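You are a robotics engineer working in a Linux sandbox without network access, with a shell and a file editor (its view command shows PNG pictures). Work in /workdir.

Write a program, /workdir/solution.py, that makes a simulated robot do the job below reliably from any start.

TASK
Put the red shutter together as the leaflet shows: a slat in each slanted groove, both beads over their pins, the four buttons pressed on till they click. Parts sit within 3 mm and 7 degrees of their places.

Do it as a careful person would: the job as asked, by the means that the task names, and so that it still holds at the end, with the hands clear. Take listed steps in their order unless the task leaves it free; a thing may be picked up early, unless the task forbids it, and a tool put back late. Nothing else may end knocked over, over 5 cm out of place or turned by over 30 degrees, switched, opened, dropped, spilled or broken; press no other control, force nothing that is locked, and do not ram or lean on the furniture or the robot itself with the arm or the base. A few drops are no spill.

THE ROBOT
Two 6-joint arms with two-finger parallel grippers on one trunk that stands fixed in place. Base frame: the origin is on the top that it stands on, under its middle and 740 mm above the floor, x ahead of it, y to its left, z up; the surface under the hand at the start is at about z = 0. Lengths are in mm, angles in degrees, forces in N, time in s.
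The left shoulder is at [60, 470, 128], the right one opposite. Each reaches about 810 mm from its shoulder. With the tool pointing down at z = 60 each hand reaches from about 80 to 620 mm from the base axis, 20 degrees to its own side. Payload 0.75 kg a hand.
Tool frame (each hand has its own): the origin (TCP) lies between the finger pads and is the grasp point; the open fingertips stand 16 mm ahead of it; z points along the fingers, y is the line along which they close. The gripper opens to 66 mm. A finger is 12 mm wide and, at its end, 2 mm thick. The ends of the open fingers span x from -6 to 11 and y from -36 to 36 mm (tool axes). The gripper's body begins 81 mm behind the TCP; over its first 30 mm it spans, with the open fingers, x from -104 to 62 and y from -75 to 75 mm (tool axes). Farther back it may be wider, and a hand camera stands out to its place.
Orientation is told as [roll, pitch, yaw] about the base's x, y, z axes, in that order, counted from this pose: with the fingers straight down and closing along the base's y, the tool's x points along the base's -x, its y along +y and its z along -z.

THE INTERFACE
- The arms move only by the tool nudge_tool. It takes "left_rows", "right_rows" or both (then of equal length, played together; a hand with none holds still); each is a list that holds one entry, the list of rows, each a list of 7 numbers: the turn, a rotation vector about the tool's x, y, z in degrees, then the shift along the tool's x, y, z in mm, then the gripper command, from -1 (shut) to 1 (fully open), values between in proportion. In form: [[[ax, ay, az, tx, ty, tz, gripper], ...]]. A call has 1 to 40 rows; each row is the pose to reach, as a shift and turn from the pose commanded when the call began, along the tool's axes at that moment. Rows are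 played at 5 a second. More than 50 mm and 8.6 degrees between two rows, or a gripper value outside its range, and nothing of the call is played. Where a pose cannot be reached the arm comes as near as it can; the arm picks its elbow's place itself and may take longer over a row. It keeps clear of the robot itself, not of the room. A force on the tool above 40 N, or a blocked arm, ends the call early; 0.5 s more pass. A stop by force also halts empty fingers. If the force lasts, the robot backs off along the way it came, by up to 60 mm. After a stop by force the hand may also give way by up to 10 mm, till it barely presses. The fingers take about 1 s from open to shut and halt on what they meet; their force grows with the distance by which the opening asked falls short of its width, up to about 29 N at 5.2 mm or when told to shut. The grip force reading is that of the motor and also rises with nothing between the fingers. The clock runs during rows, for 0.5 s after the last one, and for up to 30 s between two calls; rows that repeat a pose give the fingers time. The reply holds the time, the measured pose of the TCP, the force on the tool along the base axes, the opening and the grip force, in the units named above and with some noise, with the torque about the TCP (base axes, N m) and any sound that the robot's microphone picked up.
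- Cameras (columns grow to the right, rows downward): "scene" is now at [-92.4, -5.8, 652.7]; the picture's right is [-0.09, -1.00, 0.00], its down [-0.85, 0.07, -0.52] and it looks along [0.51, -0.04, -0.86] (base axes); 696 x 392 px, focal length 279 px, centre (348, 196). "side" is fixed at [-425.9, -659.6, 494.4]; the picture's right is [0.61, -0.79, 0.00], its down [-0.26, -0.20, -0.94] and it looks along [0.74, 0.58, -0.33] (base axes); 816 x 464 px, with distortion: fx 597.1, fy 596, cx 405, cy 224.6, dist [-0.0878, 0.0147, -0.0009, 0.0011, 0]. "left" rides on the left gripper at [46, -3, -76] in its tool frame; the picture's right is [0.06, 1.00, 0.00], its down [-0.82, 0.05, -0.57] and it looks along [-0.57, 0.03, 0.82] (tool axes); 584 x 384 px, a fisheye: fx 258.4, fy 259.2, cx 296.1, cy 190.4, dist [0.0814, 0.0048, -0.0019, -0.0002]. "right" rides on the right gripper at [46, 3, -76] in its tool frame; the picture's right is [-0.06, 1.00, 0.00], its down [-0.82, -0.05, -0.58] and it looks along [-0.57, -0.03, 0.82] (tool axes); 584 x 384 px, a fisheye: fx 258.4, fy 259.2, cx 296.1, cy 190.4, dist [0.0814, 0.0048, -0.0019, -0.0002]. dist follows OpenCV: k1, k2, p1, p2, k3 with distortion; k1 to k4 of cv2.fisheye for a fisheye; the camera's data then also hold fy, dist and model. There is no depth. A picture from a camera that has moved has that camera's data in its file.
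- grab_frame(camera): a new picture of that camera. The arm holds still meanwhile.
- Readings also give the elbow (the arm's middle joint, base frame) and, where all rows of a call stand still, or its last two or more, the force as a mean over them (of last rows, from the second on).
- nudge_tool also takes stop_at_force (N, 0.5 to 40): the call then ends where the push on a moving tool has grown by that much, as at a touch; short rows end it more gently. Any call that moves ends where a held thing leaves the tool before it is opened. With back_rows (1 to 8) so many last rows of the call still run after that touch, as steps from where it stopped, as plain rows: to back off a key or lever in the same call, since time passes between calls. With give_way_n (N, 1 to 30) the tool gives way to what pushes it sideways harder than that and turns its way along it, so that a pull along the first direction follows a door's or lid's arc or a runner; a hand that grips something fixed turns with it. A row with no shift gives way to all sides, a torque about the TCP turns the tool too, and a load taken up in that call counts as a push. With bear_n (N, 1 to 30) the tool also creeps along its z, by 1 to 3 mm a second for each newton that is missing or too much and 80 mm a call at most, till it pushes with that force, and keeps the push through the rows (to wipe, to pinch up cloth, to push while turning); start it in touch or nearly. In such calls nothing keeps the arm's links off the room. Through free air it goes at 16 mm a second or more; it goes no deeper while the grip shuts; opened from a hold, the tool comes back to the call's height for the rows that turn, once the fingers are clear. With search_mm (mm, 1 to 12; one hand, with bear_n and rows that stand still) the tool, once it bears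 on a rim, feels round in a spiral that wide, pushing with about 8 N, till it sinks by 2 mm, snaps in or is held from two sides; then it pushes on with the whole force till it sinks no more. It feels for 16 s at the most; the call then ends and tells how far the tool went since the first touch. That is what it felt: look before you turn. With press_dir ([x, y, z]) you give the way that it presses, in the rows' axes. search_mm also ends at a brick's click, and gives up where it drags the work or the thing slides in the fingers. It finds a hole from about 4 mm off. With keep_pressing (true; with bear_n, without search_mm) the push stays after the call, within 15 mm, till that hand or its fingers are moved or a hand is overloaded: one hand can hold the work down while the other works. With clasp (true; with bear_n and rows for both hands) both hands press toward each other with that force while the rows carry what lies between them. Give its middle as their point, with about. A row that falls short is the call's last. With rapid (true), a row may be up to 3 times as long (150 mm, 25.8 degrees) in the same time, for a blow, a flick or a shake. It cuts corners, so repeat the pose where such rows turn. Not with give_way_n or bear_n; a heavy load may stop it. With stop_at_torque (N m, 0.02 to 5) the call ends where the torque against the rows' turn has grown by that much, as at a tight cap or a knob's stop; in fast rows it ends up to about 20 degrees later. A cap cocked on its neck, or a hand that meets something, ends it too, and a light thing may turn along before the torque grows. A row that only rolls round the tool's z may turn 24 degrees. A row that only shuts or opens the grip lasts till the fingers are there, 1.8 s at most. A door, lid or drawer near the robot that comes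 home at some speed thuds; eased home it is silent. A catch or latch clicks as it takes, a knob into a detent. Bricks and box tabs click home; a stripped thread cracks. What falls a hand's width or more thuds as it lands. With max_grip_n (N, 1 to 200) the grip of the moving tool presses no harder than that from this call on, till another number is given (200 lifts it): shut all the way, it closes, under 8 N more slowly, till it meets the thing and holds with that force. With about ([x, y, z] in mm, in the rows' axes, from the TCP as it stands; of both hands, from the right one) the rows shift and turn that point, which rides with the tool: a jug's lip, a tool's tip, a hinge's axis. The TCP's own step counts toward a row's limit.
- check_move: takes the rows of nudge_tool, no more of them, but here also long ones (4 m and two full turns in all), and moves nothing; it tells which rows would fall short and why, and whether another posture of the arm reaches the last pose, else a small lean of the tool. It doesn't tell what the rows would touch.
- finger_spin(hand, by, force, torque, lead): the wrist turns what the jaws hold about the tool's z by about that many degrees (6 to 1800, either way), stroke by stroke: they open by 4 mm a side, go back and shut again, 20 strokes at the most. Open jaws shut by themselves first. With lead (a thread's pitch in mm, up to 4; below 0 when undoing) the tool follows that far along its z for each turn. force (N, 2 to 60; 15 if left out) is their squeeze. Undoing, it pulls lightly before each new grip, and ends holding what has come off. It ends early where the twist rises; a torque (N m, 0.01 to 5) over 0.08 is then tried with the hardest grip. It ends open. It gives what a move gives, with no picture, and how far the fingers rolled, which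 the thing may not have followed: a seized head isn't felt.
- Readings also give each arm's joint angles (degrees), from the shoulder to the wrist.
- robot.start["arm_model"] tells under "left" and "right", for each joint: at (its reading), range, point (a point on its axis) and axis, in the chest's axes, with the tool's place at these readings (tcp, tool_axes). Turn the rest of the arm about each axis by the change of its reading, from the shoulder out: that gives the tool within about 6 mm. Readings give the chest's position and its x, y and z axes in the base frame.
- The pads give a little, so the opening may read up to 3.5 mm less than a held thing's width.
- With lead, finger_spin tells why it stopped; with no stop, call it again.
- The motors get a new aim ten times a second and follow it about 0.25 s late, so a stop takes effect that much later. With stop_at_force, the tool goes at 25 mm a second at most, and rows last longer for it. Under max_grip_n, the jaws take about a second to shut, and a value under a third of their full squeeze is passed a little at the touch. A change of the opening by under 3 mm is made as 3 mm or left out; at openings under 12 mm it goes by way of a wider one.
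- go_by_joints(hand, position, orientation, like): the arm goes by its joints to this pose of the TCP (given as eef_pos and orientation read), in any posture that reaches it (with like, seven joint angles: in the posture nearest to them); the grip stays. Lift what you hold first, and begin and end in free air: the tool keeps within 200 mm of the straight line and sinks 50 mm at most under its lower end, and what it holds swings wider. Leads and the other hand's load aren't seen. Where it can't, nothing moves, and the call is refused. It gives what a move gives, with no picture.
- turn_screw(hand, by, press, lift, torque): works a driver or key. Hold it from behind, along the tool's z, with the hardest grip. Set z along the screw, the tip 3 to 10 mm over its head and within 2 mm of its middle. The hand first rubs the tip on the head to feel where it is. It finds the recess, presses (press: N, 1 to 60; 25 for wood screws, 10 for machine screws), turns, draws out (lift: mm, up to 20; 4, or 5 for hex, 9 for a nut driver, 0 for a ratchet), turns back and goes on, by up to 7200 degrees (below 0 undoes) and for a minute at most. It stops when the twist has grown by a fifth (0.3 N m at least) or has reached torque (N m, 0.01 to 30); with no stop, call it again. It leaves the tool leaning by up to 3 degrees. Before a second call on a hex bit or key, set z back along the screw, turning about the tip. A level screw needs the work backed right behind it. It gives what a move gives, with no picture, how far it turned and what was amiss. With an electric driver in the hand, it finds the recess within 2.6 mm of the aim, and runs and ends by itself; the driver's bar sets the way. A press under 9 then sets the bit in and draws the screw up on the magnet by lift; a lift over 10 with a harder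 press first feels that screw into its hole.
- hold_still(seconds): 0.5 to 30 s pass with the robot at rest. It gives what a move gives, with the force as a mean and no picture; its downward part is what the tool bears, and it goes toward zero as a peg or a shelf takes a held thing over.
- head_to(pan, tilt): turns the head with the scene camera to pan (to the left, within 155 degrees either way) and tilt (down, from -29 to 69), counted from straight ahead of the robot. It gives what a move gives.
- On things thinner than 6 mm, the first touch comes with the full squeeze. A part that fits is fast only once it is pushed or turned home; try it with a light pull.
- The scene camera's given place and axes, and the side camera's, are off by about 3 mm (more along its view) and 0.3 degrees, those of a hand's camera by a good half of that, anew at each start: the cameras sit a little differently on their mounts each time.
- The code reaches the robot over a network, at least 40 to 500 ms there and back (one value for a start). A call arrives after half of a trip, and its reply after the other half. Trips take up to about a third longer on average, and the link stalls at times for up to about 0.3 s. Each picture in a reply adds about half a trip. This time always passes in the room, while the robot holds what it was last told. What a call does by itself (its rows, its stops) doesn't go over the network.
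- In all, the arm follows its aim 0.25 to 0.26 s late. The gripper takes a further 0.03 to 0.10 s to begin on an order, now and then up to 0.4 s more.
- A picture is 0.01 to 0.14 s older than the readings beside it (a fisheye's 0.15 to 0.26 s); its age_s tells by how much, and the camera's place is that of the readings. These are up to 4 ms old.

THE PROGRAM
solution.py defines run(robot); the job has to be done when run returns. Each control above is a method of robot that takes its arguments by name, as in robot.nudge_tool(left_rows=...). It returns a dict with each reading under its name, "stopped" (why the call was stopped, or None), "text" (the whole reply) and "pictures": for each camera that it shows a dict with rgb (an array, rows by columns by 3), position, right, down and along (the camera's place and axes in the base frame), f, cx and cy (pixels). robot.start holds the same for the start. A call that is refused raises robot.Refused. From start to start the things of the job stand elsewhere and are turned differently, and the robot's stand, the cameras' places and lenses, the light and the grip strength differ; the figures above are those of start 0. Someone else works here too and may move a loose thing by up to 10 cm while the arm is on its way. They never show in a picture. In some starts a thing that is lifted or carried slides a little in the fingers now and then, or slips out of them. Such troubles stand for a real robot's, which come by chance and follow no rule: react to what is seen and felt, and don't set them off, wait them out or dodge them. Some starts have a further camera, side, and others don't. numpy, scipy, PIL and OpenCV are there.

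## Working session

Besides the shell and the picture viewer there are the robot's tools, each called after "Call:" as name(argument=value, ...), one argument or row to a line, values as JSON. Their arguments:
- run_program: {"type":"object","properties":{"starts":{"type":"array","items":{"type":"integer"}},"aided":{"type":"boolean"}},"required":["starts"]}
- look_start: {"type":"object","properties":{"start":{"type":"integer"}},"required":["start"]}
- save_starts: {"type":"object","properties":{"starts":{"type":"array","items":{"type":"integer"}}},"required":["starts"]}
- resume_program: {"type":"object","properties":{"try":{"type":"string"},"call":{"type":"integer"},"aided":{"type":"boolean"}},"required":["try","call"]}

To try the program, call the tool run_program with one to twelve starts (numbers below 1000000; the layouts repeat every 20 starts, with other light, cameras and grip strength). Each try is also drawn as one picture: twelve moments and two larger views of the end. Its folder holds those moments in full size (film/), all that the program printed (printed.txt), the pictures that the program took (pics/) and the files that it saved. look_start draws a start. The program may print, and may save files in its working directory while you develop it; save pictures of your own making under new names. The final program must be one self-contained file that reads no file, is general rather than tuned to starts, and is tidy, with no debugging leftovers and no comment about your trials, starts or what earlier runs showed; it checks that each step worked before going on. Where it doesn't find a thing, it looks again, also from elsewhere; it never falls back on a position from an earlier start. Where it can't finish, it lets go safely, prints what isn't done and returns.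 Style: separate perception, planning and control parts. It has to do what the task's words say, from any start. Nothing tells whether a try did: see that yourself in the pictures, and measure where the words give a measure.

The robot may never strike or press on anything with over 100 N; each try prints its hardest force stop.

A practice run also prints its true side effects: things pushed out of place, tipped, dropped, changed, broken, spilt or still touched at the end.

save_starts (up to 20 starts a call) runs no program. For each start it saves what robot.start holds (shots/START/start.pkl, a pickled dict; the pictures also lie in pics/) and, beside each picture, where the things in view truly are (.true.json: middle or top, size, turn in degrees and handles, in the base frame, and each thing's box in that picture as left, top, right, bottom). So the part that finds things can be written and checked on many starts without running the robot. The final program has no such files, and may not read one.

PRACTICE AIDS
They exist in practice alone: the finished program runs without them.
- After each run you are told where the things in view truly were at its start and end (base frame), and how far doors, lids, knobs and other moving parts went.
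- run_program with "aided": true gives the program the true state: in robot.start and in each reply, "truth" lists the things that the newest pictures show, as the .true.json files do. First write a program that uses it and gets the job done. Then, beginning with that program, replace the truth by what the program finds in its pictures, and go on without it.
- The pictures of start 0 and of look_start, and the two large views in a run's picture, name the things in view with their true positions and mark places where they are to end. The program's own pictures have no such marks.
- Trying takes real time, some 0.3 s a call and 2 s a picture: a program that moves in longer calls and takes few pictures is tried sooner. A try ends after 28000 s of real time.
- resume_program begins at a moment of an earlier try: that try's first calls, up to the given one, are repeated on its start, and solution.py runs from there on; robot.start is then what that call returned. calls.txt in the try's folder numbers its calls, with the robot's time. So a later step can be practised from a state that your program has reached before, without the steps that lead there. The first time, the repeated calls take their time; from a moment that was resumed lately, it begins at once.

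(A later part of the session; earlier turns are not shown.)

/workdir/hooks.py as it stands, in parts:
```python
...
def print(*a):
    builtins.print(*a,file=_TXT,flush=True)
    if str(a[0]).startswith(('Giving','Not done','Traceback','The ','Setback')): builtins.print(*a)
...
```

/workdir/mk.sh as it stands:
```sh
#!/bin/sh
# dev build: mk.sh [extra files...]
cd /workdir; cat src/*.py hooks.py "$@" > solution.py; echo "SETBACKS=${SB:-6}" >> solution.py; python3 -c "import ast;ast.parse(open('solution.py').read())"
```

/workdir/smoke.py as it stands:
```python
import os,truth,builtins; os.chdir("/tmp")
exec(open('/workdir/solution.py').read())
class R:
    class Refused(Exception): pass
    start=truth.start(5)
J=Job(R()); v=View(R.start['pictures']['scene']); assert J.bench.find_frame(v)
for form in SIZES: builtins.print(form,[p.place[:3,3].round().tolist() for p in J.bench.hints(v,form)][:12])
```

View /workdir/runs/038_start67/film.png

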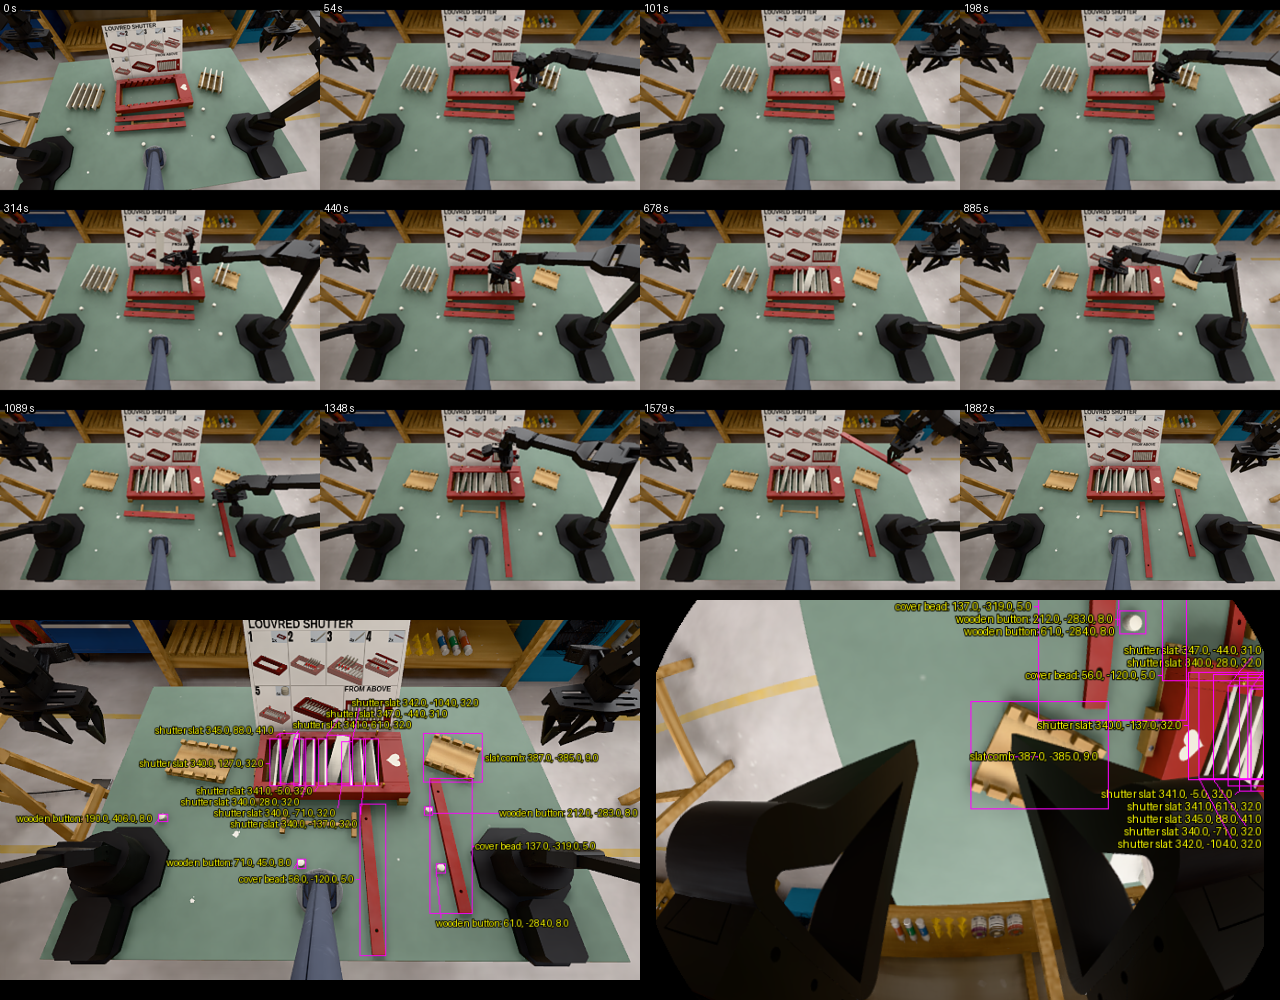

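```bash
cd /workdir && ls bak; diff <(cat bak/src_034/*.py) <(cat bak/src_037/*.py)
```

```text
solution_clean_038.py
src_011
src_014
src_015
src_021
src_023
src_024
src_026
src_027
src_028pre
src_029
src_030
src_034
src_036
src_037
0a1,9
> """Puts the red shutter together: nine slats into their grooves, two beads over their pins, four buttons on till they click.
> 
> perception  fits the outlines of the frame and the parts to the pictures, and keeps track of what lies where (Bench)
> planning    chooses arms, grips and clear paths, on a model of the arms that the pictures correct (Planner)
> control     moves the soft arms (Arm) and goes through the steps, checking each and making up for mishaps (Job)
> 
> Lengths are in mm, angles in degrees, forces in N. A pose is a 4 x 4 matrix, in the base frame unless told otherwise.
> """
> 
422c431,433
< BEAD_SHAPE = Shape(top_edges(BEAD - [0.5, 0.5, 0]) + [rim(X * s * PIN_SPAN + Z * 4.5, 3.6, 32, 90, 180) for s in (1, -1)], red)
---
> BEAD_EDGES = top_edges(BEAD - [0.5, 0.5, 0]) + [rim(X * s * PIN_SPAN + Z * 4.5, 3.6, 32, 90, 180) for s in (1, -1)]
> BEAD_SHAPE = Shape(BEAD_EDGES, red)
> SEATED_BEAD_SHAPE = Shape(BEAD_EDGES, red, [pin.moved(inv(BEAD_SEATS[0])) for pin in PINS[:2]])
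426c437
< SEATED_SHAPES = {"slat": [SEATED_SLAT_SHAPE], "button": SHAPES["button"]}
---
> SEATED_SHAPES = {"slat": [SEATED_SLAT_SHAPE], "bead": [SEATED_BEAD_SHAPE], "button": SHAPES["button"]}
534,535c545,548
< OFFERED = ([2, 2, 2, 0.5, 0.5, 0.5], [4, 4, 4, 1, 3, 3])
< SEATED = {"slat": ([1, 1, 4, 1, 1, 0.3], [1.5, 1, 12, 2, 4, 0.3]), "button": ([1, 1, 4, 1, 1, 0.3],)}
---
> OFFERED = ([2, 2, 2, 0.5, 0.5, 0.5], [4, 4, 4, 1, 3, 3], [10, 3, 8, 1, 5, 2])
> SEATED = {"slat": ([1, 1, 4, 1, 1, 0.3], [1.5, 1, 12, 2, 4, 0.3]),
>           "bead": ([1, 1, 4, 1, 1, 0.3],),
>           "button": ([1, 1, 4, 1, 1, 0.3],)}
568,569c581,582
< def fit_part(view, shapes, place, spreads, blockers=(), pivot=None):
<     """The best likely fit of one of a part's shapes, or None. A later spread has to give a clearly better one."""
---
> def fit_part(view, shapes, guesses, spreads, blockers=(), pivot=None):
>     """The best likely fit of one of a part's shapes, or None. A later guess or spread has to give a clearly better one."""
571c584
<     for spread in spreads:
---
>     for spread, place in itertools.product(spreads, guesses):
657,658c670,674
<         """Finds a part near where it was last seen."""
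<         fit = fit_part(view, SHAPES[part.form], part.place, LYING[part.form], self.blockers(arm, view, part) + self.frame_blocks())
---
>         """Finds a part near where it was last seen: lying as such parts mostly do, or else as it seemed to lie."""
>         half = SIZES[part.form][2] / 2
>         usual = pose((*apply(part.place, Z * half)[:2], TOPS[part.form][0] - half), (0, 0, heading(part.place)))
>         guesses = [usual, part.place] if norm(gap(usual, part.place)) > 1 else [part.place]
>         fit = fit_part(view, SHAPES[part.form], guesses, LYING[part.form], self.blockers(arm, view, part) + self.frame_blocks())
666c682
<         fit = fit_part(view, [HELD_SHAPES[kind]], view.tool @ arm.held, spreads or HELD[kind], pivot=view.tool)
---
>         fit = fit_part(view, [HELD_SHAPES[kind]], [view.tool @ arm.held], spreads or HELD[kind], pivot=view.tool)
679c695
<         fit = fit_part(view, [HELD_SLAT_SHAPE], place, OFFERED)
---
>         fit = fit_part(view, [HELD_SLAT_SHAPE], [place], OFFERED)
686c702
<         fit = fit_part(view, SEATED_SHAPES[part.kind], target, SEATED[part.kind], blockers)
---
>         fit = fit_part(view, SEATED_SHAPES[part.kind], [target], SEATED[part.kind], blockers)
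1389a1406
> PROUD = {"slat": 3.5, "bead": 14}       # a part that is seen higher than this over its seat has stuck on its way
1585a1603
>         self.hover(arm, part.place)
1595a1614,1618
>     def hover(self, arm, place):
>         """Brings the held part over this place. Tells whether it is fit to be stood there; a slat is looked at for that."""
>         self.go(arm, lifted(place, 25) @ inv(arm.held))
>         return arm.part.form != "slat" or self.bench.see_held(arm, arm.look(), CARRIED)
> 
1598,1600d1620
<         self.go(arm, lifted(place, 25) @ inv(arm.held))
<         if arm.part.form == "slat":
<             self.bench.see_held(arm, arm.look(), CARRIED)
1613,1614c1633,1635
<         way = self.tries <= FITTINGS[part.kind].tries and self.planner.delivery(arm)
<         if not way and part.kind == "slat":
---
>         spent = self.tries > FITTINGS[part.kind].tries
>         way = not spent and self.planner.delivery(arm)
>         if not way and part.kind == "slat" and not (spent and self.misses > 3):
1631c1652
<         else:
---
>         elif self.hover(arm, lifted(beside, fitting.stands)):
1633a1655,1657
>         else:
>             self.tries, self.misses = fitting.tries, self.misses + 2
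>             raise Blocked(f"a {arm.part.kind} is not seen to sit well in the fingers")
1703c1727
<         elif part.kind == "slat":
---
>         elif part.kind in PROUD:
1707c1731
<             elif height is None or height > 3.5:
---
>             elif height is None or height > PROUD[part.kind]:
1709,1710c1733,1734
<                 raise Blocked("a slat had to be pushed home")
<         elif part.kind == "button" and not self.link.clicked:
---
>                 raise Blocked(f"a {part.kind} had to be pushed home")
>         elif not self.link.clicked:
```

```bash
cd /workdir && cat sheet.py; cat > cs.py <<'E'
# cs.py run a b [cols] [scale]: contact sheet of a run's pictures with file numbers a..b
import sys,glob,os,cv2,numpy as np
run,a,b=sys.argv[1],int(sys.argv[2]),int(sys.argv[3]); cols=int(sys.argv[4]) if len(sys.argv)>4 else 5; s=float(sys.argv[5]) if len(sys.argv)>5 else .55
fs=[f for f in sorted(glob.glob('/workdir/runs/%s/pics/*.png'%run),key=lambda f:int(os.path.basename(f).split('_')[0])) if a<=int(os.path.basename(f).split('_')[0])<=b]
ims=[]
for f in fs:
    im=cv2.resize(cv2.imread(f),(int(584*s),int(384*s)),interpolation=cv2.INTER_AREA); cv2.putText(im,os.path.basename(f)[:-4],(4,16),0,.5,(0,255,255),2); ims.append(im)
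while len(ims)%cols: ims.append(0*ims[0])
cv2.imwrite('/workdir/v/a.png',np.vstack([np.hstack(ims[i:i+cols]) for i in range(0,len(ims),cols)]))
print(len(fs))
E
ls runs/038_start67/pics/*.png | xargs -n1 basename | sed 's/.png//' | tr '\n' ' ' | cut -c1-1200; python3 cs.py 038_start67 85 200 6 .45
```

```text
import sys,cv2,glob,numpy as np
def sheet(files,out,cols=3,scale=1.0,label=True):
    ims=[]
    for f in files:
        i=cv2.imread(f) if isinstance(f,str) else f
        i=cv2.resize(i,None,fx=scale,fy=scale,interpolation=cv2.INTER_CUBIC if scale>1 else cv2.INTER_AREA)
        if isinstance(f,str) and label: cv2.putText(i,f.split('/')[-1][:-4],(4,14),0,0.45,(0,255,255),1)
        ims.append(i)
    h=max(i.shape[0] for i in ims); w=max(i.shape[1] for i in ims)
    ims=[np.pad(i,((0,h-i.shape[0]),(0,w-i.shape[1]),(0,0))) for i in ims]
    while len(ims)%cols: ims.append(np.zeros_like(ims[0]))
    cv2.imwrite(out,np.vstack([np.hstack(ims[i:i+cols]) for i in range(0,len(ims),cols)]))
if __name__=='__main__':
    sheet(sys.argv[4:],sys.argv[1],int(sys.argv[2]),float(sys.argv[3]))
000_left 000_right 000_scene 000_side 007_scene 009_left 012_left 015_left 018_left 021_left 025_right 027_right 030_right 033_right 035_right 038_scene 041_left 045_right 049_left 052_left 056_right 061_left 065_right 074_right 078_right 085_right 088_right 092_right 095_right 102_right 106_right 111_right 113_right 118_left 127_right 135_right 139_right 143_right 145_right 149_right 151_right 158_right 163_right 166_right 168_right 173_right 175_right 182_right 186_right 194_right 196_right 200_right 203_right 207_right 215_right 219_right 222_right 225_left 233_right 241_right 245_right 253_right 255_right 259_right 262_left 270_right 278_right 282_right 285_right 287_right 291_right 295_left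 302_right 310_right 314_right 322_right 324_right 328_right 331_left 339_right 346_right 350_right 358_right 360_right 364_right 367_right 370_right 380_right 383_right 392_right 395_right 399_right 402_left 408_left 412_left 419_left 421_left 425_left 428_right 434_right 439_right 442_right 448_right 451_right 455_right 467_right 473_right 480_right 483_right 487_right 490_right 495_right 506_right 516_right 519_right 522_right 525_right 529_right 534_right 542_right 553_right 556_right 55
27
```

View /workdir/v/a.png

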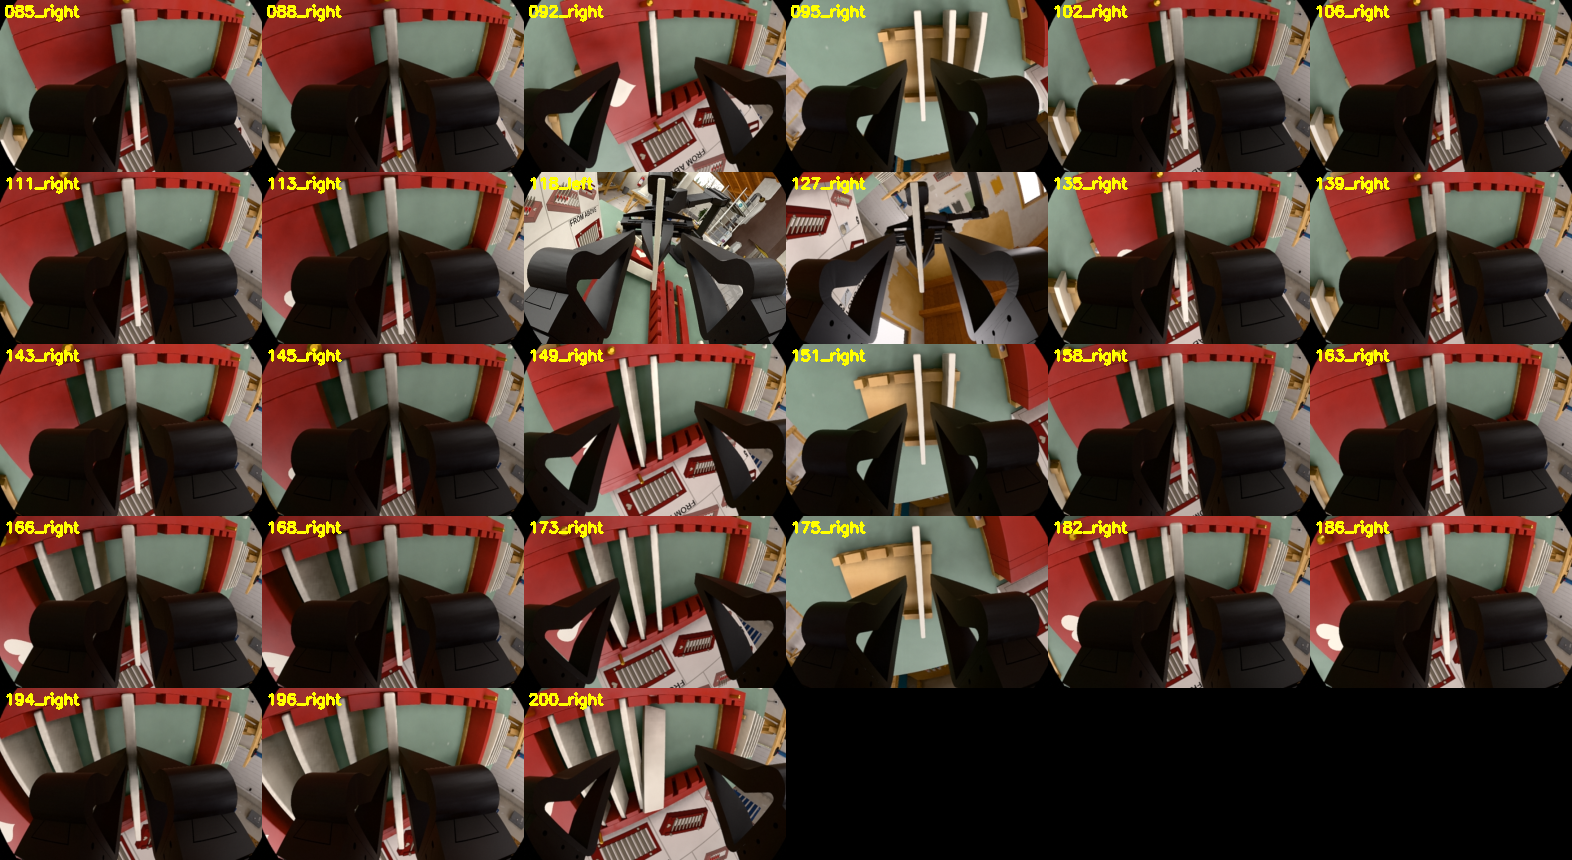

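```bash
cd /workdir && cat > cz.py <<'E'
# cz.py run x0 y0 x1 y1 scale cols n... : crops of pictures by file number
import sys,glob,os,cv2,numpy as np
run=sys.argv[1]; x0,y0,x1,y1=map(int,sys.argv[2:6]); s=float(sys.argv[6]); cols=int(sys.argv[7]); ims=[]
for n in sys.argv[8:]:
    f=glob.glob('/workdir/runs/%s/pics/%03d_*.png'%(run,int(n)))[0]
    im=cv2.imread(f).astype(np.float32); im=np.clip(im*np.clip(170/np.percentile(im.max(-1),80),1,2.5),0,255).astype(np.uint8)
    im=cv2.resize(im[y0:y1,x0:x1],None,fx=s,fy=s,interpolation=cv2.INTER_CUBIC); cv2.putText(im,os.path.basename(f)[:-4],(4,16),0,.5,(0,255,255),2); ims.append(im)
while len(ims)%cols: ims.append(0*ims[0])
cv2.imwrite('/workdir/v/a.png',np.vstack([np.hstack(ims[i:i+cols]) for i in range(0,len(ims),cols)]))
E
python3 cz.py 038_start67 220 0 380 384 2 5 166 168 194 196 200; sed -n 183,204p runs/038_start67/calls.txt
```

```text
183 491.0 s grab_frame
184 495.9 s nudge_tool
185 497.2 s nudge_tool
186 497.7 s grab_frame
187 504.8 s nudge_tool
188 507.7 s nudge_tool
189 508.2 s grab_frame
190 510.9 s nudge_tool
191 514.1 s nudge_tool
192 515.7 s nudge_tool
193 518.5 s nudge_tool
194 530.7 s nudge_tool
195 535.8 s nudge_tool
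196 536.3 s grab_frame
197 539.3 s nudge_tool
198 541.1 s nudge_tool
199 542.9 s nudge_tool
200 545.7 s nudge_tool
201 552.0 s nudge_tool
202 556.5 s nudge_tool
203 557.0 s grab_frame
204 560.5 s nudge_tool
```

View /workdir/v/a.png

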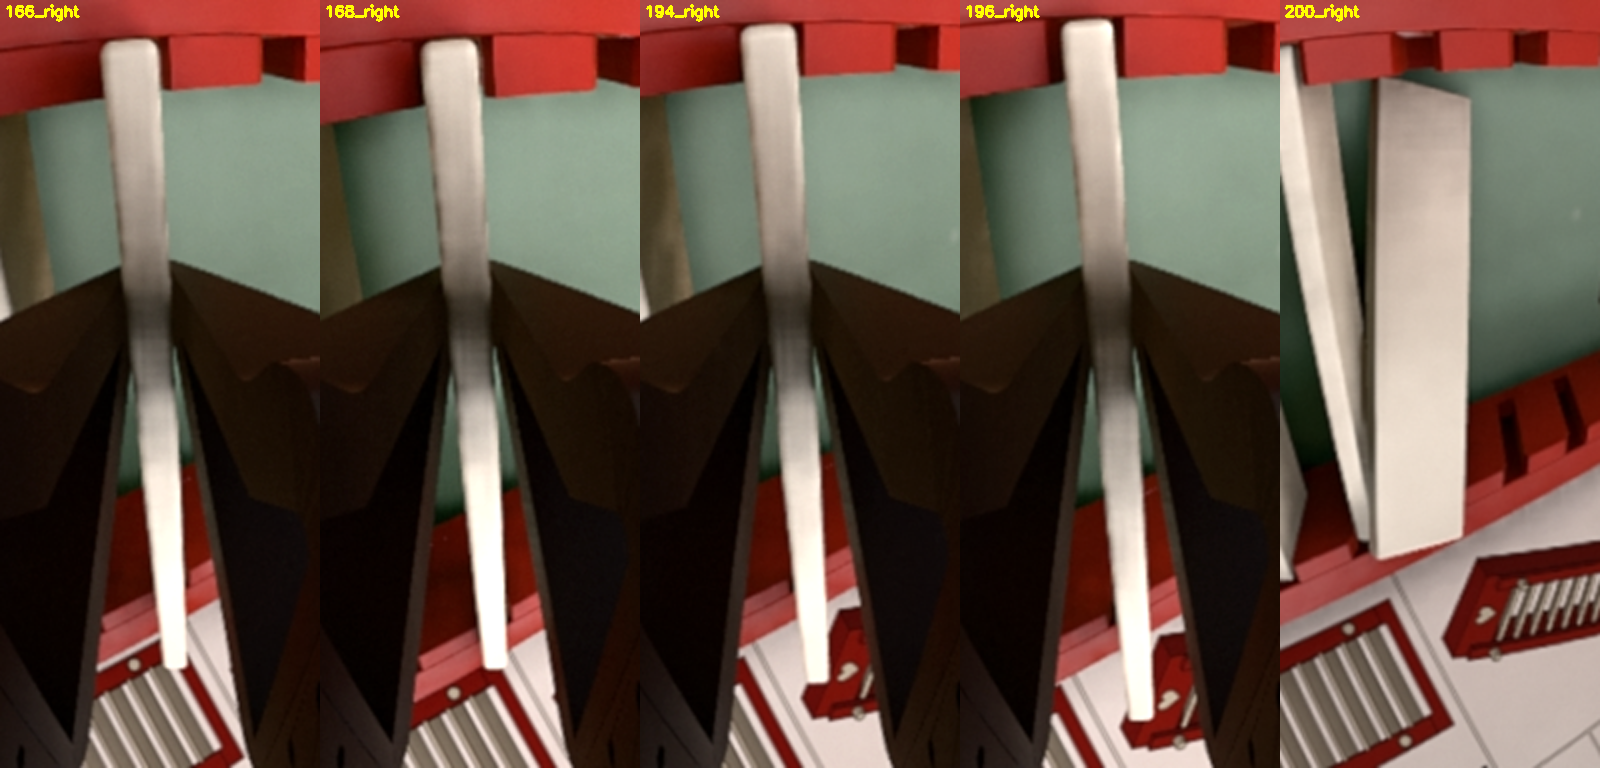

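```bash
cd /workdir && SB=3 ./mk.sh && python3 smoke.py | tail -1
```

```text
button [[120.0, 272.0, 8.0], [120.0, -372.0, 8.0], [-36.0, -98.0, 8.0], [96.0, 158.0, 8.0], [254.0, -324.0, 8.0], [360.0, 322.0, 8.0], [-60.0, 232.0, 8.0], [620.0, 460.0, 8.0], [222.0, -516.0, 8.0], [120.0, -286.0, 8.0], [146.0, -292.0, 8.0], [100.0, 82.0, 8.0]]
```

Call:
run_program(
  starts=[66,67,69,70,71,73],
)

```text
start 66: the program ran to its end; ended at 894 s after 379 calls; force stops 0; side effects: none; picture: runs/039_start66/film.png
truly, at the start (base frame, mm): shutter slat middle [342.0, 355.0, 24.0], turned 0.0 degrees; shutter slat middle [335.0, 321.0, 24.0], turned 0.0 degrees; shutter slat middle [329.0, 288.0, 24.0], turned 0.0 degrees; shutter slat middle [322.0, 255.0, 24.0], turned 0.0 degrees; shutter slat middle [315.0, 221.0, 24.0], turned 0.0 degrees; shutter slat middle [371.0, -325.0, 24.0], turned -90.0 degrees; shutter slat middle [376.0, -359.0, 24.0], turned -90.0 degrees; shutter slat middle [381.0, -393.0, 24.0], turned -90.0 degrees; shutter slat middle [386.0, -426.0, 24.0], turned -90.0 degrees; cover bead middle [189.0, -63.0, 17.0], turned -89.0 degrees; cover bead middle [238.0, -62.0, 17.0], turned -89.0 degrees; wooden button middle [145.0, 76.0, 8.0], turned 165.0 degrees; wooden button middle [144.0, 372.0, 8.0], turned -165.0 degrees; wooden button middle [270.0, -386.0, 8.0], turned -1.0 degrees; wooden button middle [149.0, -350.0, 8.0], turned 36.0 degrees; red shutter frame middle [390.0, -80.0, 40.0], turned -90.0 degrees
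truly, at the end (base frame, mm): shutter slat middle [392.0, -89.0, 32.0], turned -90.0 degrees; shutter slat middle [391.0, 43.0, 32.0], turned -90.0 degrees; shutter slat middle [391.0, -22.0, 32.0], turned -90.0 degrees; shutter slat middle [102.0, -117.0, 18.0], turned 0.0 degrees; shutter slat middle [391.0, 10.0, 32.0], turned -90.0 degrees; shutter slat middle [391.0, -121.0, 32.0], turned 90.0 degrees; shutter slat middle [390.0, -55.0, 32.0], turned 90.0 degrees; shutter slat middle [399.0, -155.0, 31.0], turned 68.0 degrees; shutter slat middle [391.0, -187.0, 32.0], turned 90.0 degrees; cover bead middle [189.0, -63.0, 17.0], turned -89.0 degrees; cover bead middle [238.0, -62.0, 17.0], turned -89.0 degrees; wooden button middle [145.0, 76.0, 8.0], turned 165.0 degrees; wooden button middle [144.0, 372.0, 8.0], turned -165.0 degrees; wooden button middle [270.0, -386.0, 8.0], turned -1.0 degrees; wooden button middle [149.0, -350.0, 8.0], turned 36.0 degrees; slat comb middle [379.0, -377.0, 9.0], turned -82.0 degrees
Setback: a slat missed its seat.
Setback: a slat missed its seat.
Setback: a slat had to be pushed home.
Setback: a slat missed its seat.
Giving up: too much went wrong.
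Not done: 1 of 9 slats are not in place.
Not done: 2 of 2 beads are not in place.
Not done: 4 of 4 buttons are not in place.
Not done: a slat is not known to be home.

start 67: the program ran to its end; ended at 1140 s after 436 calls; force stops 0; side effects: none; picture: runs/039_start67/film.png
truly, at the start (base frame, mm): shutter slat middle [382.0, 409.0, 24.0], turned -90.0 degrees; shutter slat middle [376.0, 376.0, 24.0], turned -90.0 degrees; shutter slat middle [369.0, 342.0, 24.0], turned -90.0 degrees; shutter slat middle [363.0, 309.0, 24.0], turned -90.0 degrees; shutter slat middle [356.0, 276.0, 24.0], turned -90.0 degrees; shutter slat middle [410.0, -338.0, 24.0], turned 0.0 degrees; shutter slat middle [395.0, -369.0, 24.0], turned 0.0 degrees; shutter slat middle [380.0, -399.0, 24.0], turned 0.0 degrees; shutter slat middle [365.0, -430.0, 24.0], turned 0.0 degrees; cover bead middle [151.0, 5.0, 17.0], turned -93.0 degrees; cover bead middle [200.0, 2.0, 17.0], turned -93.0 degrees; wooden button middle [71.0, 45.0, 8.0], turned 9.0 degrees; wooden button middle [190.0, 406.0, 8.0], turned 55.0 degrees; wooden button middle [212.0, -283.0, 8.0], turned -90.0 degrees; wooden button middle [61.0, -284.0, 8.0], turned -151.0 degrees; slat comb middle [369.0, 342.0, 9.0], turned -101.0 degrees
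truly, at the end (base frame, mm): shutter slat middle [340.0, 126.0, 32.0], turned 90.0 degrees; shutter slat middle [340.0, -6.0, 32.0], turned -90.0 degrees; shutter slat middle [341.0, 60.0, 32.0], turned -90.0 degrees; shutter slat middle [341.0, 93.0, 32.0], turned -90.0 degrees; shutter slat middle [340.0, 27.0, 32.0], turned -90.0 degrees; shutter slat middle [340.0, -39.0, 32.0], turned 90.0 degrees; shutter slat middle [340.0, -72.0, 32.0], turned 90.0 degrees; shutter slat middle [340.0, -105.0, 32.0], turned 90.0 degrees; shutter slat middle [340.0, -138.0, 32.0], turned 90.0 degrees; cover bead middle [254.0, -30.0, 56.0], turned -90.0 degrees; cover bead middle [426.0, -29.0, 56.0], turned -90.0 degrees; wooden button middle [255.0, 101.0, 68.0], turned -111.0 degrees; wooden button middle [427.0, 100.0, 68.0], turned -29.0 degrees; wooden button middle [426.0, -160.0, 68.0], turned -114.0 degrees; wooden button middle [254.0, -159.0, 68.0], turned 170.0 degrees; slat comb middle [387.0, -384.0, 9.0], turned -116.0 degrees

start 69: the program ran to its end; ended at 1235 s after 469 calls; force stops 0; side effects: none; picture: runs/039_start69/film.png
truly, at the start (base frame, mm): shutter slat middle [372.0, 379.0, 24.0], turned 0.0 degrees; shutter slat middle [375.0, 345.0, 24.0], turned 0.0 degrees; shutter slat middle [379.0, 311.0, 24.0], turned 0.0 degrees; shutter slat middle [382.0, 278.0, 24.0], turned 0.0 degrees; shutter slat middle [385.0, 244.0, 24.0], turned 0.0 degrees; shutter slat middle [425.0, -316.0, 24.0], turned 0.0 degrees; shutter slat middle [441.0, -346.0, 24.0], turned 0.0 degrees; shutter slat middle [457.0, -375.0, 24.0], turned 0.0 degrees; shutter slat middle [474.0, -405.0, 24.0], turned 0.0 degrees; cover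 bead middle [156.0, -66.0, 17.0], turned -91.0 degrees; cover bead middle [205.0, -67.0, 17.0], turned -91.0 degrees; wooden button middle [83.0, 126.0, 8.0], turned 13.0 degrees; wooden button middle [221.0, 281.0, 8.0], turned 124.0 degrees; wooden button middle [73.0, -91.0, 8.0], turned -157.0 degrees; wooden button middle [248.0, -359.0, 8.0], turned 60.0 degrees; red shutter frame middle [340.0, -30.0, 40.0], turned -90.0 degrees
truly, at the end (base frame, mm): shutter slat middle [340.0, -38.0, 32.0], turned -90.0 degrees; shutter slat middle [340.0, -6.0, 32.0], turned -90.0 degrees; shutter slat middle [340.0, 28.0, 32.0], turned -90.0 degrees; shutter slat middle [340.0, 94.0, 32.0], turned -90.0 degrees; shutter slat middle [340.0, 60.0, 32.0], turned -90.0 degrees; shutter slat middle [339.0, -137.0, 32.0], turned 90.0 degrees; shutter slat middle [340.0, -71.0, 32.0], turned 90.0 degrees; shutter slat middle [339.0, -105.0, 32.0], turned 90.0 degrees; shutter slat middle [340.0, 126.0, 32.0], turned 90.0 degrees; cover bead middle [426.0, -29.0, 56.0], turned -90.0 degrees; cover bead middle [254.0, -29.0, 56.0], turned -90.0 degrees; wooden button middle [254.0, 101.0, 68.0], turned 36.0 degrees; wooden button middle [426.0, 101.0, 68.0], turned 123.0 degrees; wooden button middle [425.0, -159.0, 68.0], turned 159.0 degrees; wooden button middle [253.0, -159.0, 68.0], turned 150.0 degrees; slat comb middle [379.0, 308.0, 9.0], turned -84.0 degrees
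Setback: a slat missed its seat.
Setback: a button was not gripped.

start 70: the program ran to its end; ended at 982 s after 449 calls; force stops 0; side effects: none; picture: runs/039_start70/film.png
truly, at the start (base frame, mm): shutter slat middle [391.0, 371.0, 24.0], turned -90.0 degrees; shutter slat middle [395.0, 337.0, 24.0], turned -90.0 degrees; shutter slat middle [400.0, 303.0, 24.0], turned -90.0 degrees; shutter slat middle [404.0, 269.0, 24.0], turned -90.0 degrees; shutter slat middle [408.0, 236.0, 24.0], turned -90.0 degrees; shutter slat middle [419.0, -322.0, 24.0], turned -90.0 degrees; shutter slat middle [416.0, -356.0, 24.0], turned -90.0 degrees; shutter slat middle [413.0, -390.0, 24.0], turned -90.0 degrees; shutter slat middle [410.0, -424.0, 24.0], turned -90.0 degrees; cover bead middle [139.0, -5.0, 17.0], turned -94.0 degrees; cover bead middle [188.0, -8.0, 17.0], turned -94.0 degrees; wooden button middle [199.0, 289.0, 8.0], turned 19.0 degrees; wooden button middle [138.0, 288.0, 8.0], turned 146.0 degrees; wooden button middle [77.0, -140.0, 8.0], turned -92.0 degrees; wooden button middle [75.0, -266.0, 8.0], turned -74.0 degrees; red shutter frame middle [340.0, -30.0, 40.0], turned -90.0 degrees
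truly, at the end (base frame, mm): shutter slat middle [341.0, -5.0, 32.0], turned -90.0 degrees; shutter slat middle [341.0, 28.0, 32.0], turned -90.0 degrees; shutter slat middle [340.0, 94.0, 32.0], turned -90.0 degrees; shutter slat middle [341.0, 61.0, 32.0], turned -90.0 degrees; shutter slat middle [340.0, 127.0, 32.0], turned 90.0 degrees; shutter slat middle [340.0, -38.0, 32.0], turned 90.0 degrees; shutter slat middle [342.0, -71.0, 32.0], turned 90.0 degrees; shutter slat middle [341.0, -104.0, 32.0], turned 90.0 degrees; shutter slat middle [340.0, -137.0, 32.0], turned 90.0 degrees; cover bead middle [427.0, -29.0, 56.0], turned -90.0 degrees; cover bead middle [255.0, -28.0, 56.0], turned -90.0 degrees; wooden button middle [255.0, 101.0, 68.0], turned 11.0 degrees; wooden button middle [427.0, 101.0, 68.0], turned 160.0 degrees; wooden button middle [427.0, -159.0, 68.0], turned -131.0 degrees; wooden button middle [255.0, -159.0, 68.0], turned -96.0 degrees; slat comb middle [415.0, -373.0, 9.0], turned -95.0 degrees
Setback: a slat is not in the fingers.
Setback: a button is not where it was.

start 71: the program ran to its end; ended at 868 s after 396 calls; force stops 0; side effects: none; picture: runs/039_start71/film.png
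truly, at the start (base frame, mm): shutter slat middle [412.0, 331.0, 24.0], turned -90.0 degrees; shutter slat middle [424.0, 299.0, 24.0], turned -90.0 degrees; shutter slat middle [435.0, 267.0, 24.0], turned -90.0 degrees; shutter slat middle [447.0, 235.0, 24.0], turned -90.0 degrees; shutter slat middle [458.0, 203.0, 24.0], turned -90.0 degrees; shutter slat middle [406.0, -329.0, 24.0], turned -90.0 degrees; shutter slat middle [401.0, -363.0, 24.0], turned -90.0 degrees; shutter slat middle [396.0, -397.0, 24.0], turned -90.0 degrees; shutter slat middle [390.0, -430.0, 24.0], turned -90.0 degrees; cover bead middle [203.0, -96.0, 17.0], turned -90.0 degrees; cover bead middle [252.0, -96.0, 17.0], turned -90.0 degrees; wooden button middle [189.0, 166.0, 8.0], turned -131.0 degrees; wooden button middle [209.0, 228.0, 8.0], turned 176.0 degrees; wooden button middle [267.0, -520.0, 8.0], turned -67.0 degrees; wooden button middle [267.0, -415.0, 8.0], turned -179.0 degrees; slat comb middle [435.0, 267.0, 9.0], turned -70.0 degrees
truly, at the end (base frame, mm): shutter slat middle [391.0, -55.0, 32.0], turned -90.0 degrees; shutter slat middle [390.0, -22.0, 32.0], turned -90.0 degrees; shutter slat middle [391.0, 76.0, 32.0], turned -90.0 degrees; shutter slat middle [391.0, 44.0, 32.0], turned -90.0 degrees; shutter slat middle [391.0, 10.0, 32.0], turned -90.0 degrees; shutter slat middle [391.0, -122.0, 32.0], turned 90.0 degrees; shutter slat middle [391.0, -89.0, 32.0], turned 90.0 degrees; shutter slat middle [390.0, -154.0, 32.0], turned 90.0 degrees; shutter slat middle [391.0, -187.0, 32.0], turned 90.0 degrees; cover bead middle [477.0, -78.0, 56.0], turned -90.0 degrees; cover bead middle [304.0, -79.0, 56.0], turned -90.0 degrees; wooden button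 middle [236.0, 113.0, 8.0], turned -137.0 degrees; wooden button middle [209.0, 228.0, 8.0], turned 176.0 degrees; wooden button middle [477.0, -209.0, 68.0], turned -8.0 degrees; wooden button middle [267.0, -415.0, 8.0], turned -179.0 degrees; slat comb middle [398.0, -380.0, 9.0], turned -99.0 degrees
Setback: a slat is not in the fingers.
Setback: a bead missed its seat.
Setback: a bead missed its seat.
Setback: a button is not where it was.
Giving up: too much went wrong.
Not done: 3 of 4 buttons are not in place.

start 73: the program ran to its end; ended at 1186 s after 460 calls; force stops 0; side effects: none; picture: runs/039_start73/film.png
truly, at the start (base frame, mm): shutter slat middle [316.0, 356.0, 24.0], turned -90.0 degrees; shutter slat middle [314.0, 322.0, 24.0], turned -90.0 degrees; shutter slat middle [312.0, 288.0, 24.0], turned -90.0 degrees; shutter slat middle [310.0, 254.0, 24.0], turned -90.0 degrees; shutter slat middle [308.0, 220.0, 24.0], turned -90.0 degrees; shutter slat middle [466.0, -321.0, 24.0], turned -90.0 degrees; shutter slat middle [463.0, -355.0, 24.0], turned -90.0 degrees; shutter slat middle [461.0, -388.0, 24.0], turned -90.0 degrees; shutter slat middle [458.0, -422.0, 24.0], turned -90.0 degrees; cover bead middle [187.0, -88.0, 17.0], turned -97.0 degrees; cover bead middle [236.0, -94.0, 17.0], turned -97.0 degrees; wooden button middle [186.0, 282.0, 8.0], turned 161.0 degrees; wooden button middle [291.0, 452.0, 8.0], turned -151.0 degrees; wooden button middle [253.0, -312.0, 8.0], turned -169.0 degrees; wooden button middle [115.0, -365.0, 8.0], turned 146.0 degrees; slat comb middle [312.0, 288.0, 9.0], turned -94.0 degrees
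truly, at the end (base frame, mm): shutter slat middle [390.0, -6.0, 32.0], turned -90.0 degrees; shutter slat middle [390.0, 27.0, 32.0], turned -90.0 degrees; shutter slat middle [390.0, 60.0, 32.0], turned -90.0 degrees; shutter slat middle [389.0, 126.0, 32.0], turned -90.0 degrees; shutter slat middle [390.0, 93.0, 32.0], turned -90.0 degrees; shutter slat middle [390.0, -39.0, 32.0], turned 90.0 degrees; shutter slat middle [390.0, -72.0, 32.0], turned 90.0 degrees; shutter slat middle [390.0, -105.0, 32.0], turned 90.0 degrees; shutter slat middle [390.0, -138.0, 32.0], turned 90.0 degrees; cover bead middle [476.0, -30.0, 56.0], turned -90.0 degrees; cover bead middle [304.0, -30.0, 56.0], turned -90.0 degrees; wooden button middle [476.0, 100.0, 68.0], turned 178.0 degrees; wooden button middle [304.0, 100.0, 68.0], turned 148.0 degrees; wooden button middle [476.0, -160.0, 68.0], turned -169.0 degrees; wooden button middle [304.0, -160.0, 68.0], turned 126.0 degrees; slat comb middle [312.0, 289.0, 9.0], turned -94.0 degrees
```

```bash
cd /workdir && sed -n '/TAKE/,$p' runs/039_start66/log.txt | cut -c1-190 | head -90
```

```text
c47 p17 TAKE slat [ 385. -426.   24.] -> [   0. -108.   32.] right 0 t=148
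   p19 held d [ 0.3  0.1  0.2  0.   0.  -0.1] 86/0.94 
   stand d -1.8 calls 3 F [-5.3, -7.6, 17.3]
   p20 held d [ 0.2  0.   1.  -0.2  0.9  0. ] 88/0.97 
   above [ 1.   0.2 47.3  0.1 -0.1  0.1] right
   p21 stage [ 2.4  0.4 33.8  0.3 -1.1  0.7] F [0.0, -1.0, 5.1] d [ 0.3  0.  -0.6 -0.2 -0.6 -0.3] 69/0.69/0.93 
   p22 stage [ 3.3  1.5 22.5  0.2 -4.9  0.8] F [-3.6, -2.3, 2.8] d [-0.3  0.1 -2.  -0.  -4.3 -0.2] 55/0.59/0.79 72/0.70/0.94 
   MISS
Setback: a slat missed its seat.
   p23 held d [-0.2 -0.2  0.7 -0.4 -1.9  0.4] 69/0.67/0.91 
   stand d -2.2 calls 3 F [-3.6, -7.1, 14.5]
   p24 held d [-0.5  0.1  0.6 -0.   0.7  0.1] 86/0.96 
   above [ 1.1  0.1 47.2  0.   0.1  0.1] right
   p25 stage [ 1.8  0.5 32.4  0.4  0.3  0.2] F [0.9, 0.7, 6.2] d [ 0.4 -0.1  0.9 -0.2  0.7 -0.1] 70/0.70/0.93 
   p26 stage [  2.5   2.   24.8   0.6 -11.4   0.4] F [1.0, -0.2, 4.2] d [  0.    0.4  -5.9  -0.5 -11.   -0.1] 51/0.56/0.00 73/0.88/0.88 74/0.89 
   MISS
Setback: a slat missed its seat.
c88 p26  PASS
   p27 offered [-0.6 -0.3 -1.2  0.   0.1 -0.2] 98/0.97
c96 p27  PASS
   p28 offered [ 0.7 -1.  -1.6  0.   0.1 -0.2] 101/0.99
   p29 held d [-1.  -0.1  0.2 -0.  -0.1 -0. ] 83/0.93 
   stand d -0.8 calls 2 F [-4.7, -5.7, 11.2]
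   p30 held d [ 0.  -0.   0.6 -0.   0.7  0.1] 85/0.95 
   above [ 0.3  0.6 47.2 -0.1  0.1  0.2] right
   p31 stage [ 1.4  0.5 32.5  0.  -0.6  0.2] F [1.3, 0.6, 3.3] d [-0.  -0.  -0.3 -0.  -0.4 -0. ] 82/0.96 
   p32 stage [ 0.6 -0.  17.4 -0.1 -0.2  0.1] F [-4.2, -2.8, 1.3] d [-0.  0. -0.  0. -0.  0.] 72/0.90 
   last [ 0.6 -0.  17.4 -0.1 -0.2  0.1] F [-4.2, -2.8, 1.3]
   p33 seated -0.8 459/0.98 64/0.98
c119 p33 TAKE slat [ 380. -393.   24.] -> [  0. -76.  32.] right 0 t=306
   p35 held d [ 0.1 -0.1 -0.6 -0.  -0.  -0.1] 85/0.95 
   stand d -0.9 calls 2 F [-2.0, -3.8, 8.0]
   p36 held d [ 0.2  0.1  0.5 -0.   0.7 -0. ] 81/0.94/0.95 
   above [-0.1 -0.1 47.8  0.   0.1  0.1] right
   p37 stage [ 1.4  0.7 33.9  0.3 -1.   0.3] F [0.4, 0.0, 3.5] d [ 0.3  0.1 -0.6 -0.2 -0.7 -0.1] 70/0.70/0.93 
   p38 stage [ 1.8  1.8 21.5 -0.2 -0.8  1. ] F [-4.1, -3.8, 4.0] d [ 0.7 -0.  -0.3  0.3  0.  -0.3] 63/0.64/0.85 64/0.80/0.82 80/0.93/0.94 
   last [ 1.8  1.8 21.5 -0.2 -0.8  1. ] F [-4.1, -3.8, 4.0]
   p39 seated None 422/0.93 46/0.38/0.00 61/0.62/0.00
   p40 seated 37.2 476/0.93 51/0.56/0.00 40/0.61/0.72
   push 5.0 [386.4, -167.8, 55.5] [-3.6, -1.3, 0.8]
   push 10.0 [377.3, -159.9, 49.2] [-1.8, -1.9, 2.3]
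Setback: a slat had to be pushed home.
   p41 seated None 428/0.90 6/0.17/0.00 8/0.19/0.00
   p42 seated None 458/0.89 5/0.21/0.00 12/0.26/0.00
   p43 seated None 387/0.87 5/0.21/0.00 8/0.19/0.00
c161 p43 TAKE slat [ 370. -325.   24.] -> [  0. -43.  32.] right 0 t=386
   p45 held d [ 0.3 -0.1  0.1 -0.  -0.  -0.1] 78/0.90/0.92 
   stand d -1.3 calls 2 F [-4.6, -6.2, 7.6]
   p46 held d [ 0.1  0.1  0.4 -0.   0.5  0. ] 77/0.90/0.92 
   above [ 1.5  0.8 47.7  0.2 -0.2 -0.3] right
   p47 stage [-0.  -0.2 30.4 -0.1 -0.2  0.1] F [-0.8, -2.1, 3.1] d [-0.   0.  -0.2 -0.  -0.2 -0.1] 83/0.95/0.95 
   p48 stage [ 0.2  0.  17.7 -0.2 -0.3 -0.1] F [-4.1, -4.7, 0.6] d [-0.  0.  0. -0. -0.  0.] 73/0.91/0.93 
   last [ 0.2  0.  17.7 -0.2 -0.3 -0.1] F [-4.1, -4.7, 0.6]
   p49 seated -0.0 412/0.87 55/0.89 53/0.86
c186 p49 TAKE slat [343. 355.  24.] -> [  0. -10.  32.] left 0 t=438
c194 p50  PASS
   p51 offered [ 0.4 -0.8  0.1  0.   0.1 -0.2] 101/0.99
   p52 held d [-4.8 -0.1 -0.2 -0.  -0.  -0. ] 71/0.81/0.89 79/0.92/0.92 
   stand d -6.4 calls 4 F [-1.9, -4.9, 12.1]
   p53 held d [ 3.   0.1  0.6  0.   0.8 -0.2] 84/0.95/0.96 
   above [-0.4  0.6 47.4  0.1  0.1  0. ] right
   p54 stage [ 0.8 -0.  31.9 -0.   0.   0. ] F [-5.4, -5.3, 1.1] d [-0.1 -0.1  0.  -0.   0.1  0. ] 84/0.95 
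   p55 stage [ 1.   0.3 17.  -0.2  0.1 -0.1] F [-6.2, -7.2, 1.6] d [-0.1  0.   0.  -0.   0.  -0. ] 75/0.92 
   last [ 1.   0.3 17.  -0.2  0.1 -0.1] F [-6.2, -7.2, 1.6]
   p56 seated 0.5 390/0.89 58/0.94
c223 p56 TAKE slat [ 376. -357.   20.] -> [ 0. 23. 32.] right 0 t=522
   p58 held d [ 0.8 -0.1 -0.2 -0.  -0.  -0.1] 80/0.92 
   stand d -1.4 calls 2 F [-0.3, -1.6, 7.1]
   p59 held d [-0.1  0.1 -0.1 -0.  -0.1 -0. ] 76/0.81/0.87 74/0.80/0.89 76/0.81/0.92 
   above [ 0.   0.4 47.2  0.  -0.3  0.4] right
   p60 stage [ 0.4  0.5 31.4  0.3  0.6  0. ] F [-5.7, -5.0, 0.3] d [ 0.2 -0.   0.5  0.   0.7 -0. ] 79/0.92/0.92 
   p61 stage [ 0.6  0.3 18.7 -0.   0.1  0.1] F [-5.1, -7.4, 0.4] d [ 0.  -0.1  0.  -0.   0.   0.1] 78/0.93 
   last [ 0.6  0.3 18.7 -0.   0.1  0.1] F [-5.1, -7.4, 0.4]
   p62 seated -0.8 368/0.95 61/0.94
c244 p62 TAKE slat [327. 289.  23.] -> [ 0. 56. 32.] left 0 t=567
c251 p63  PASS
   p64 offered [-1.  -0.5 -0.8  0.   0.1 -0.4] 102/1.00
   p65 held d [ 2.7 -0.1 -2.1 -0.  -0.1 -0.2] 82/0.94/0.95 
   stand d -2.3 calls 3 F [-3.8, -6.3, 9.0]
   p66 held d [ 0.2  0.1  0.5 -0.   0.6 -0. ] 79/0.91/0.92 
   above [ 0.1 -0.1 47.5 -0.1 -0.  -0.2] right
   p67 stage [ 0.1  0.4 31.2  0.2  0.2  0. ] F [-3.7, -5.1, 0.5] d [-0.  -0.   0.  -0.   0.  -0.1] 76/0.90 70/0.84/0.90 71/0.85/0.91 
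   p68 stage [-0.1 -0.3 18.7  0.2  0.1  0.1] F [-4.8, -5.1, 0.8] d [ 0.   0.1  0.  -0.  -0.  -0.1] 73/0.91 
   last [-0.1 -0.3 18.7  0.2  0.1  0.1] F [-4.8, -5.1, 0.8]
   p69 seated -0.3 328/0.94 58/0.91
c276 p69 TAKE slat [313. 222.  24.] -> [ 0. 90. 32.] left 0 t=644
c283 p70  PASS
   p71 offered [ 0.6 -0.3 -1.1  0.   0.  -0.4] 100/0.99
   p72 held d [-0.  -0.1 -0.3 -0.  -0.  -0.1] 80/0.92/0.92 
   stand d -1.3 calls 2 F [-0.5, -2.9, 8.8]
```

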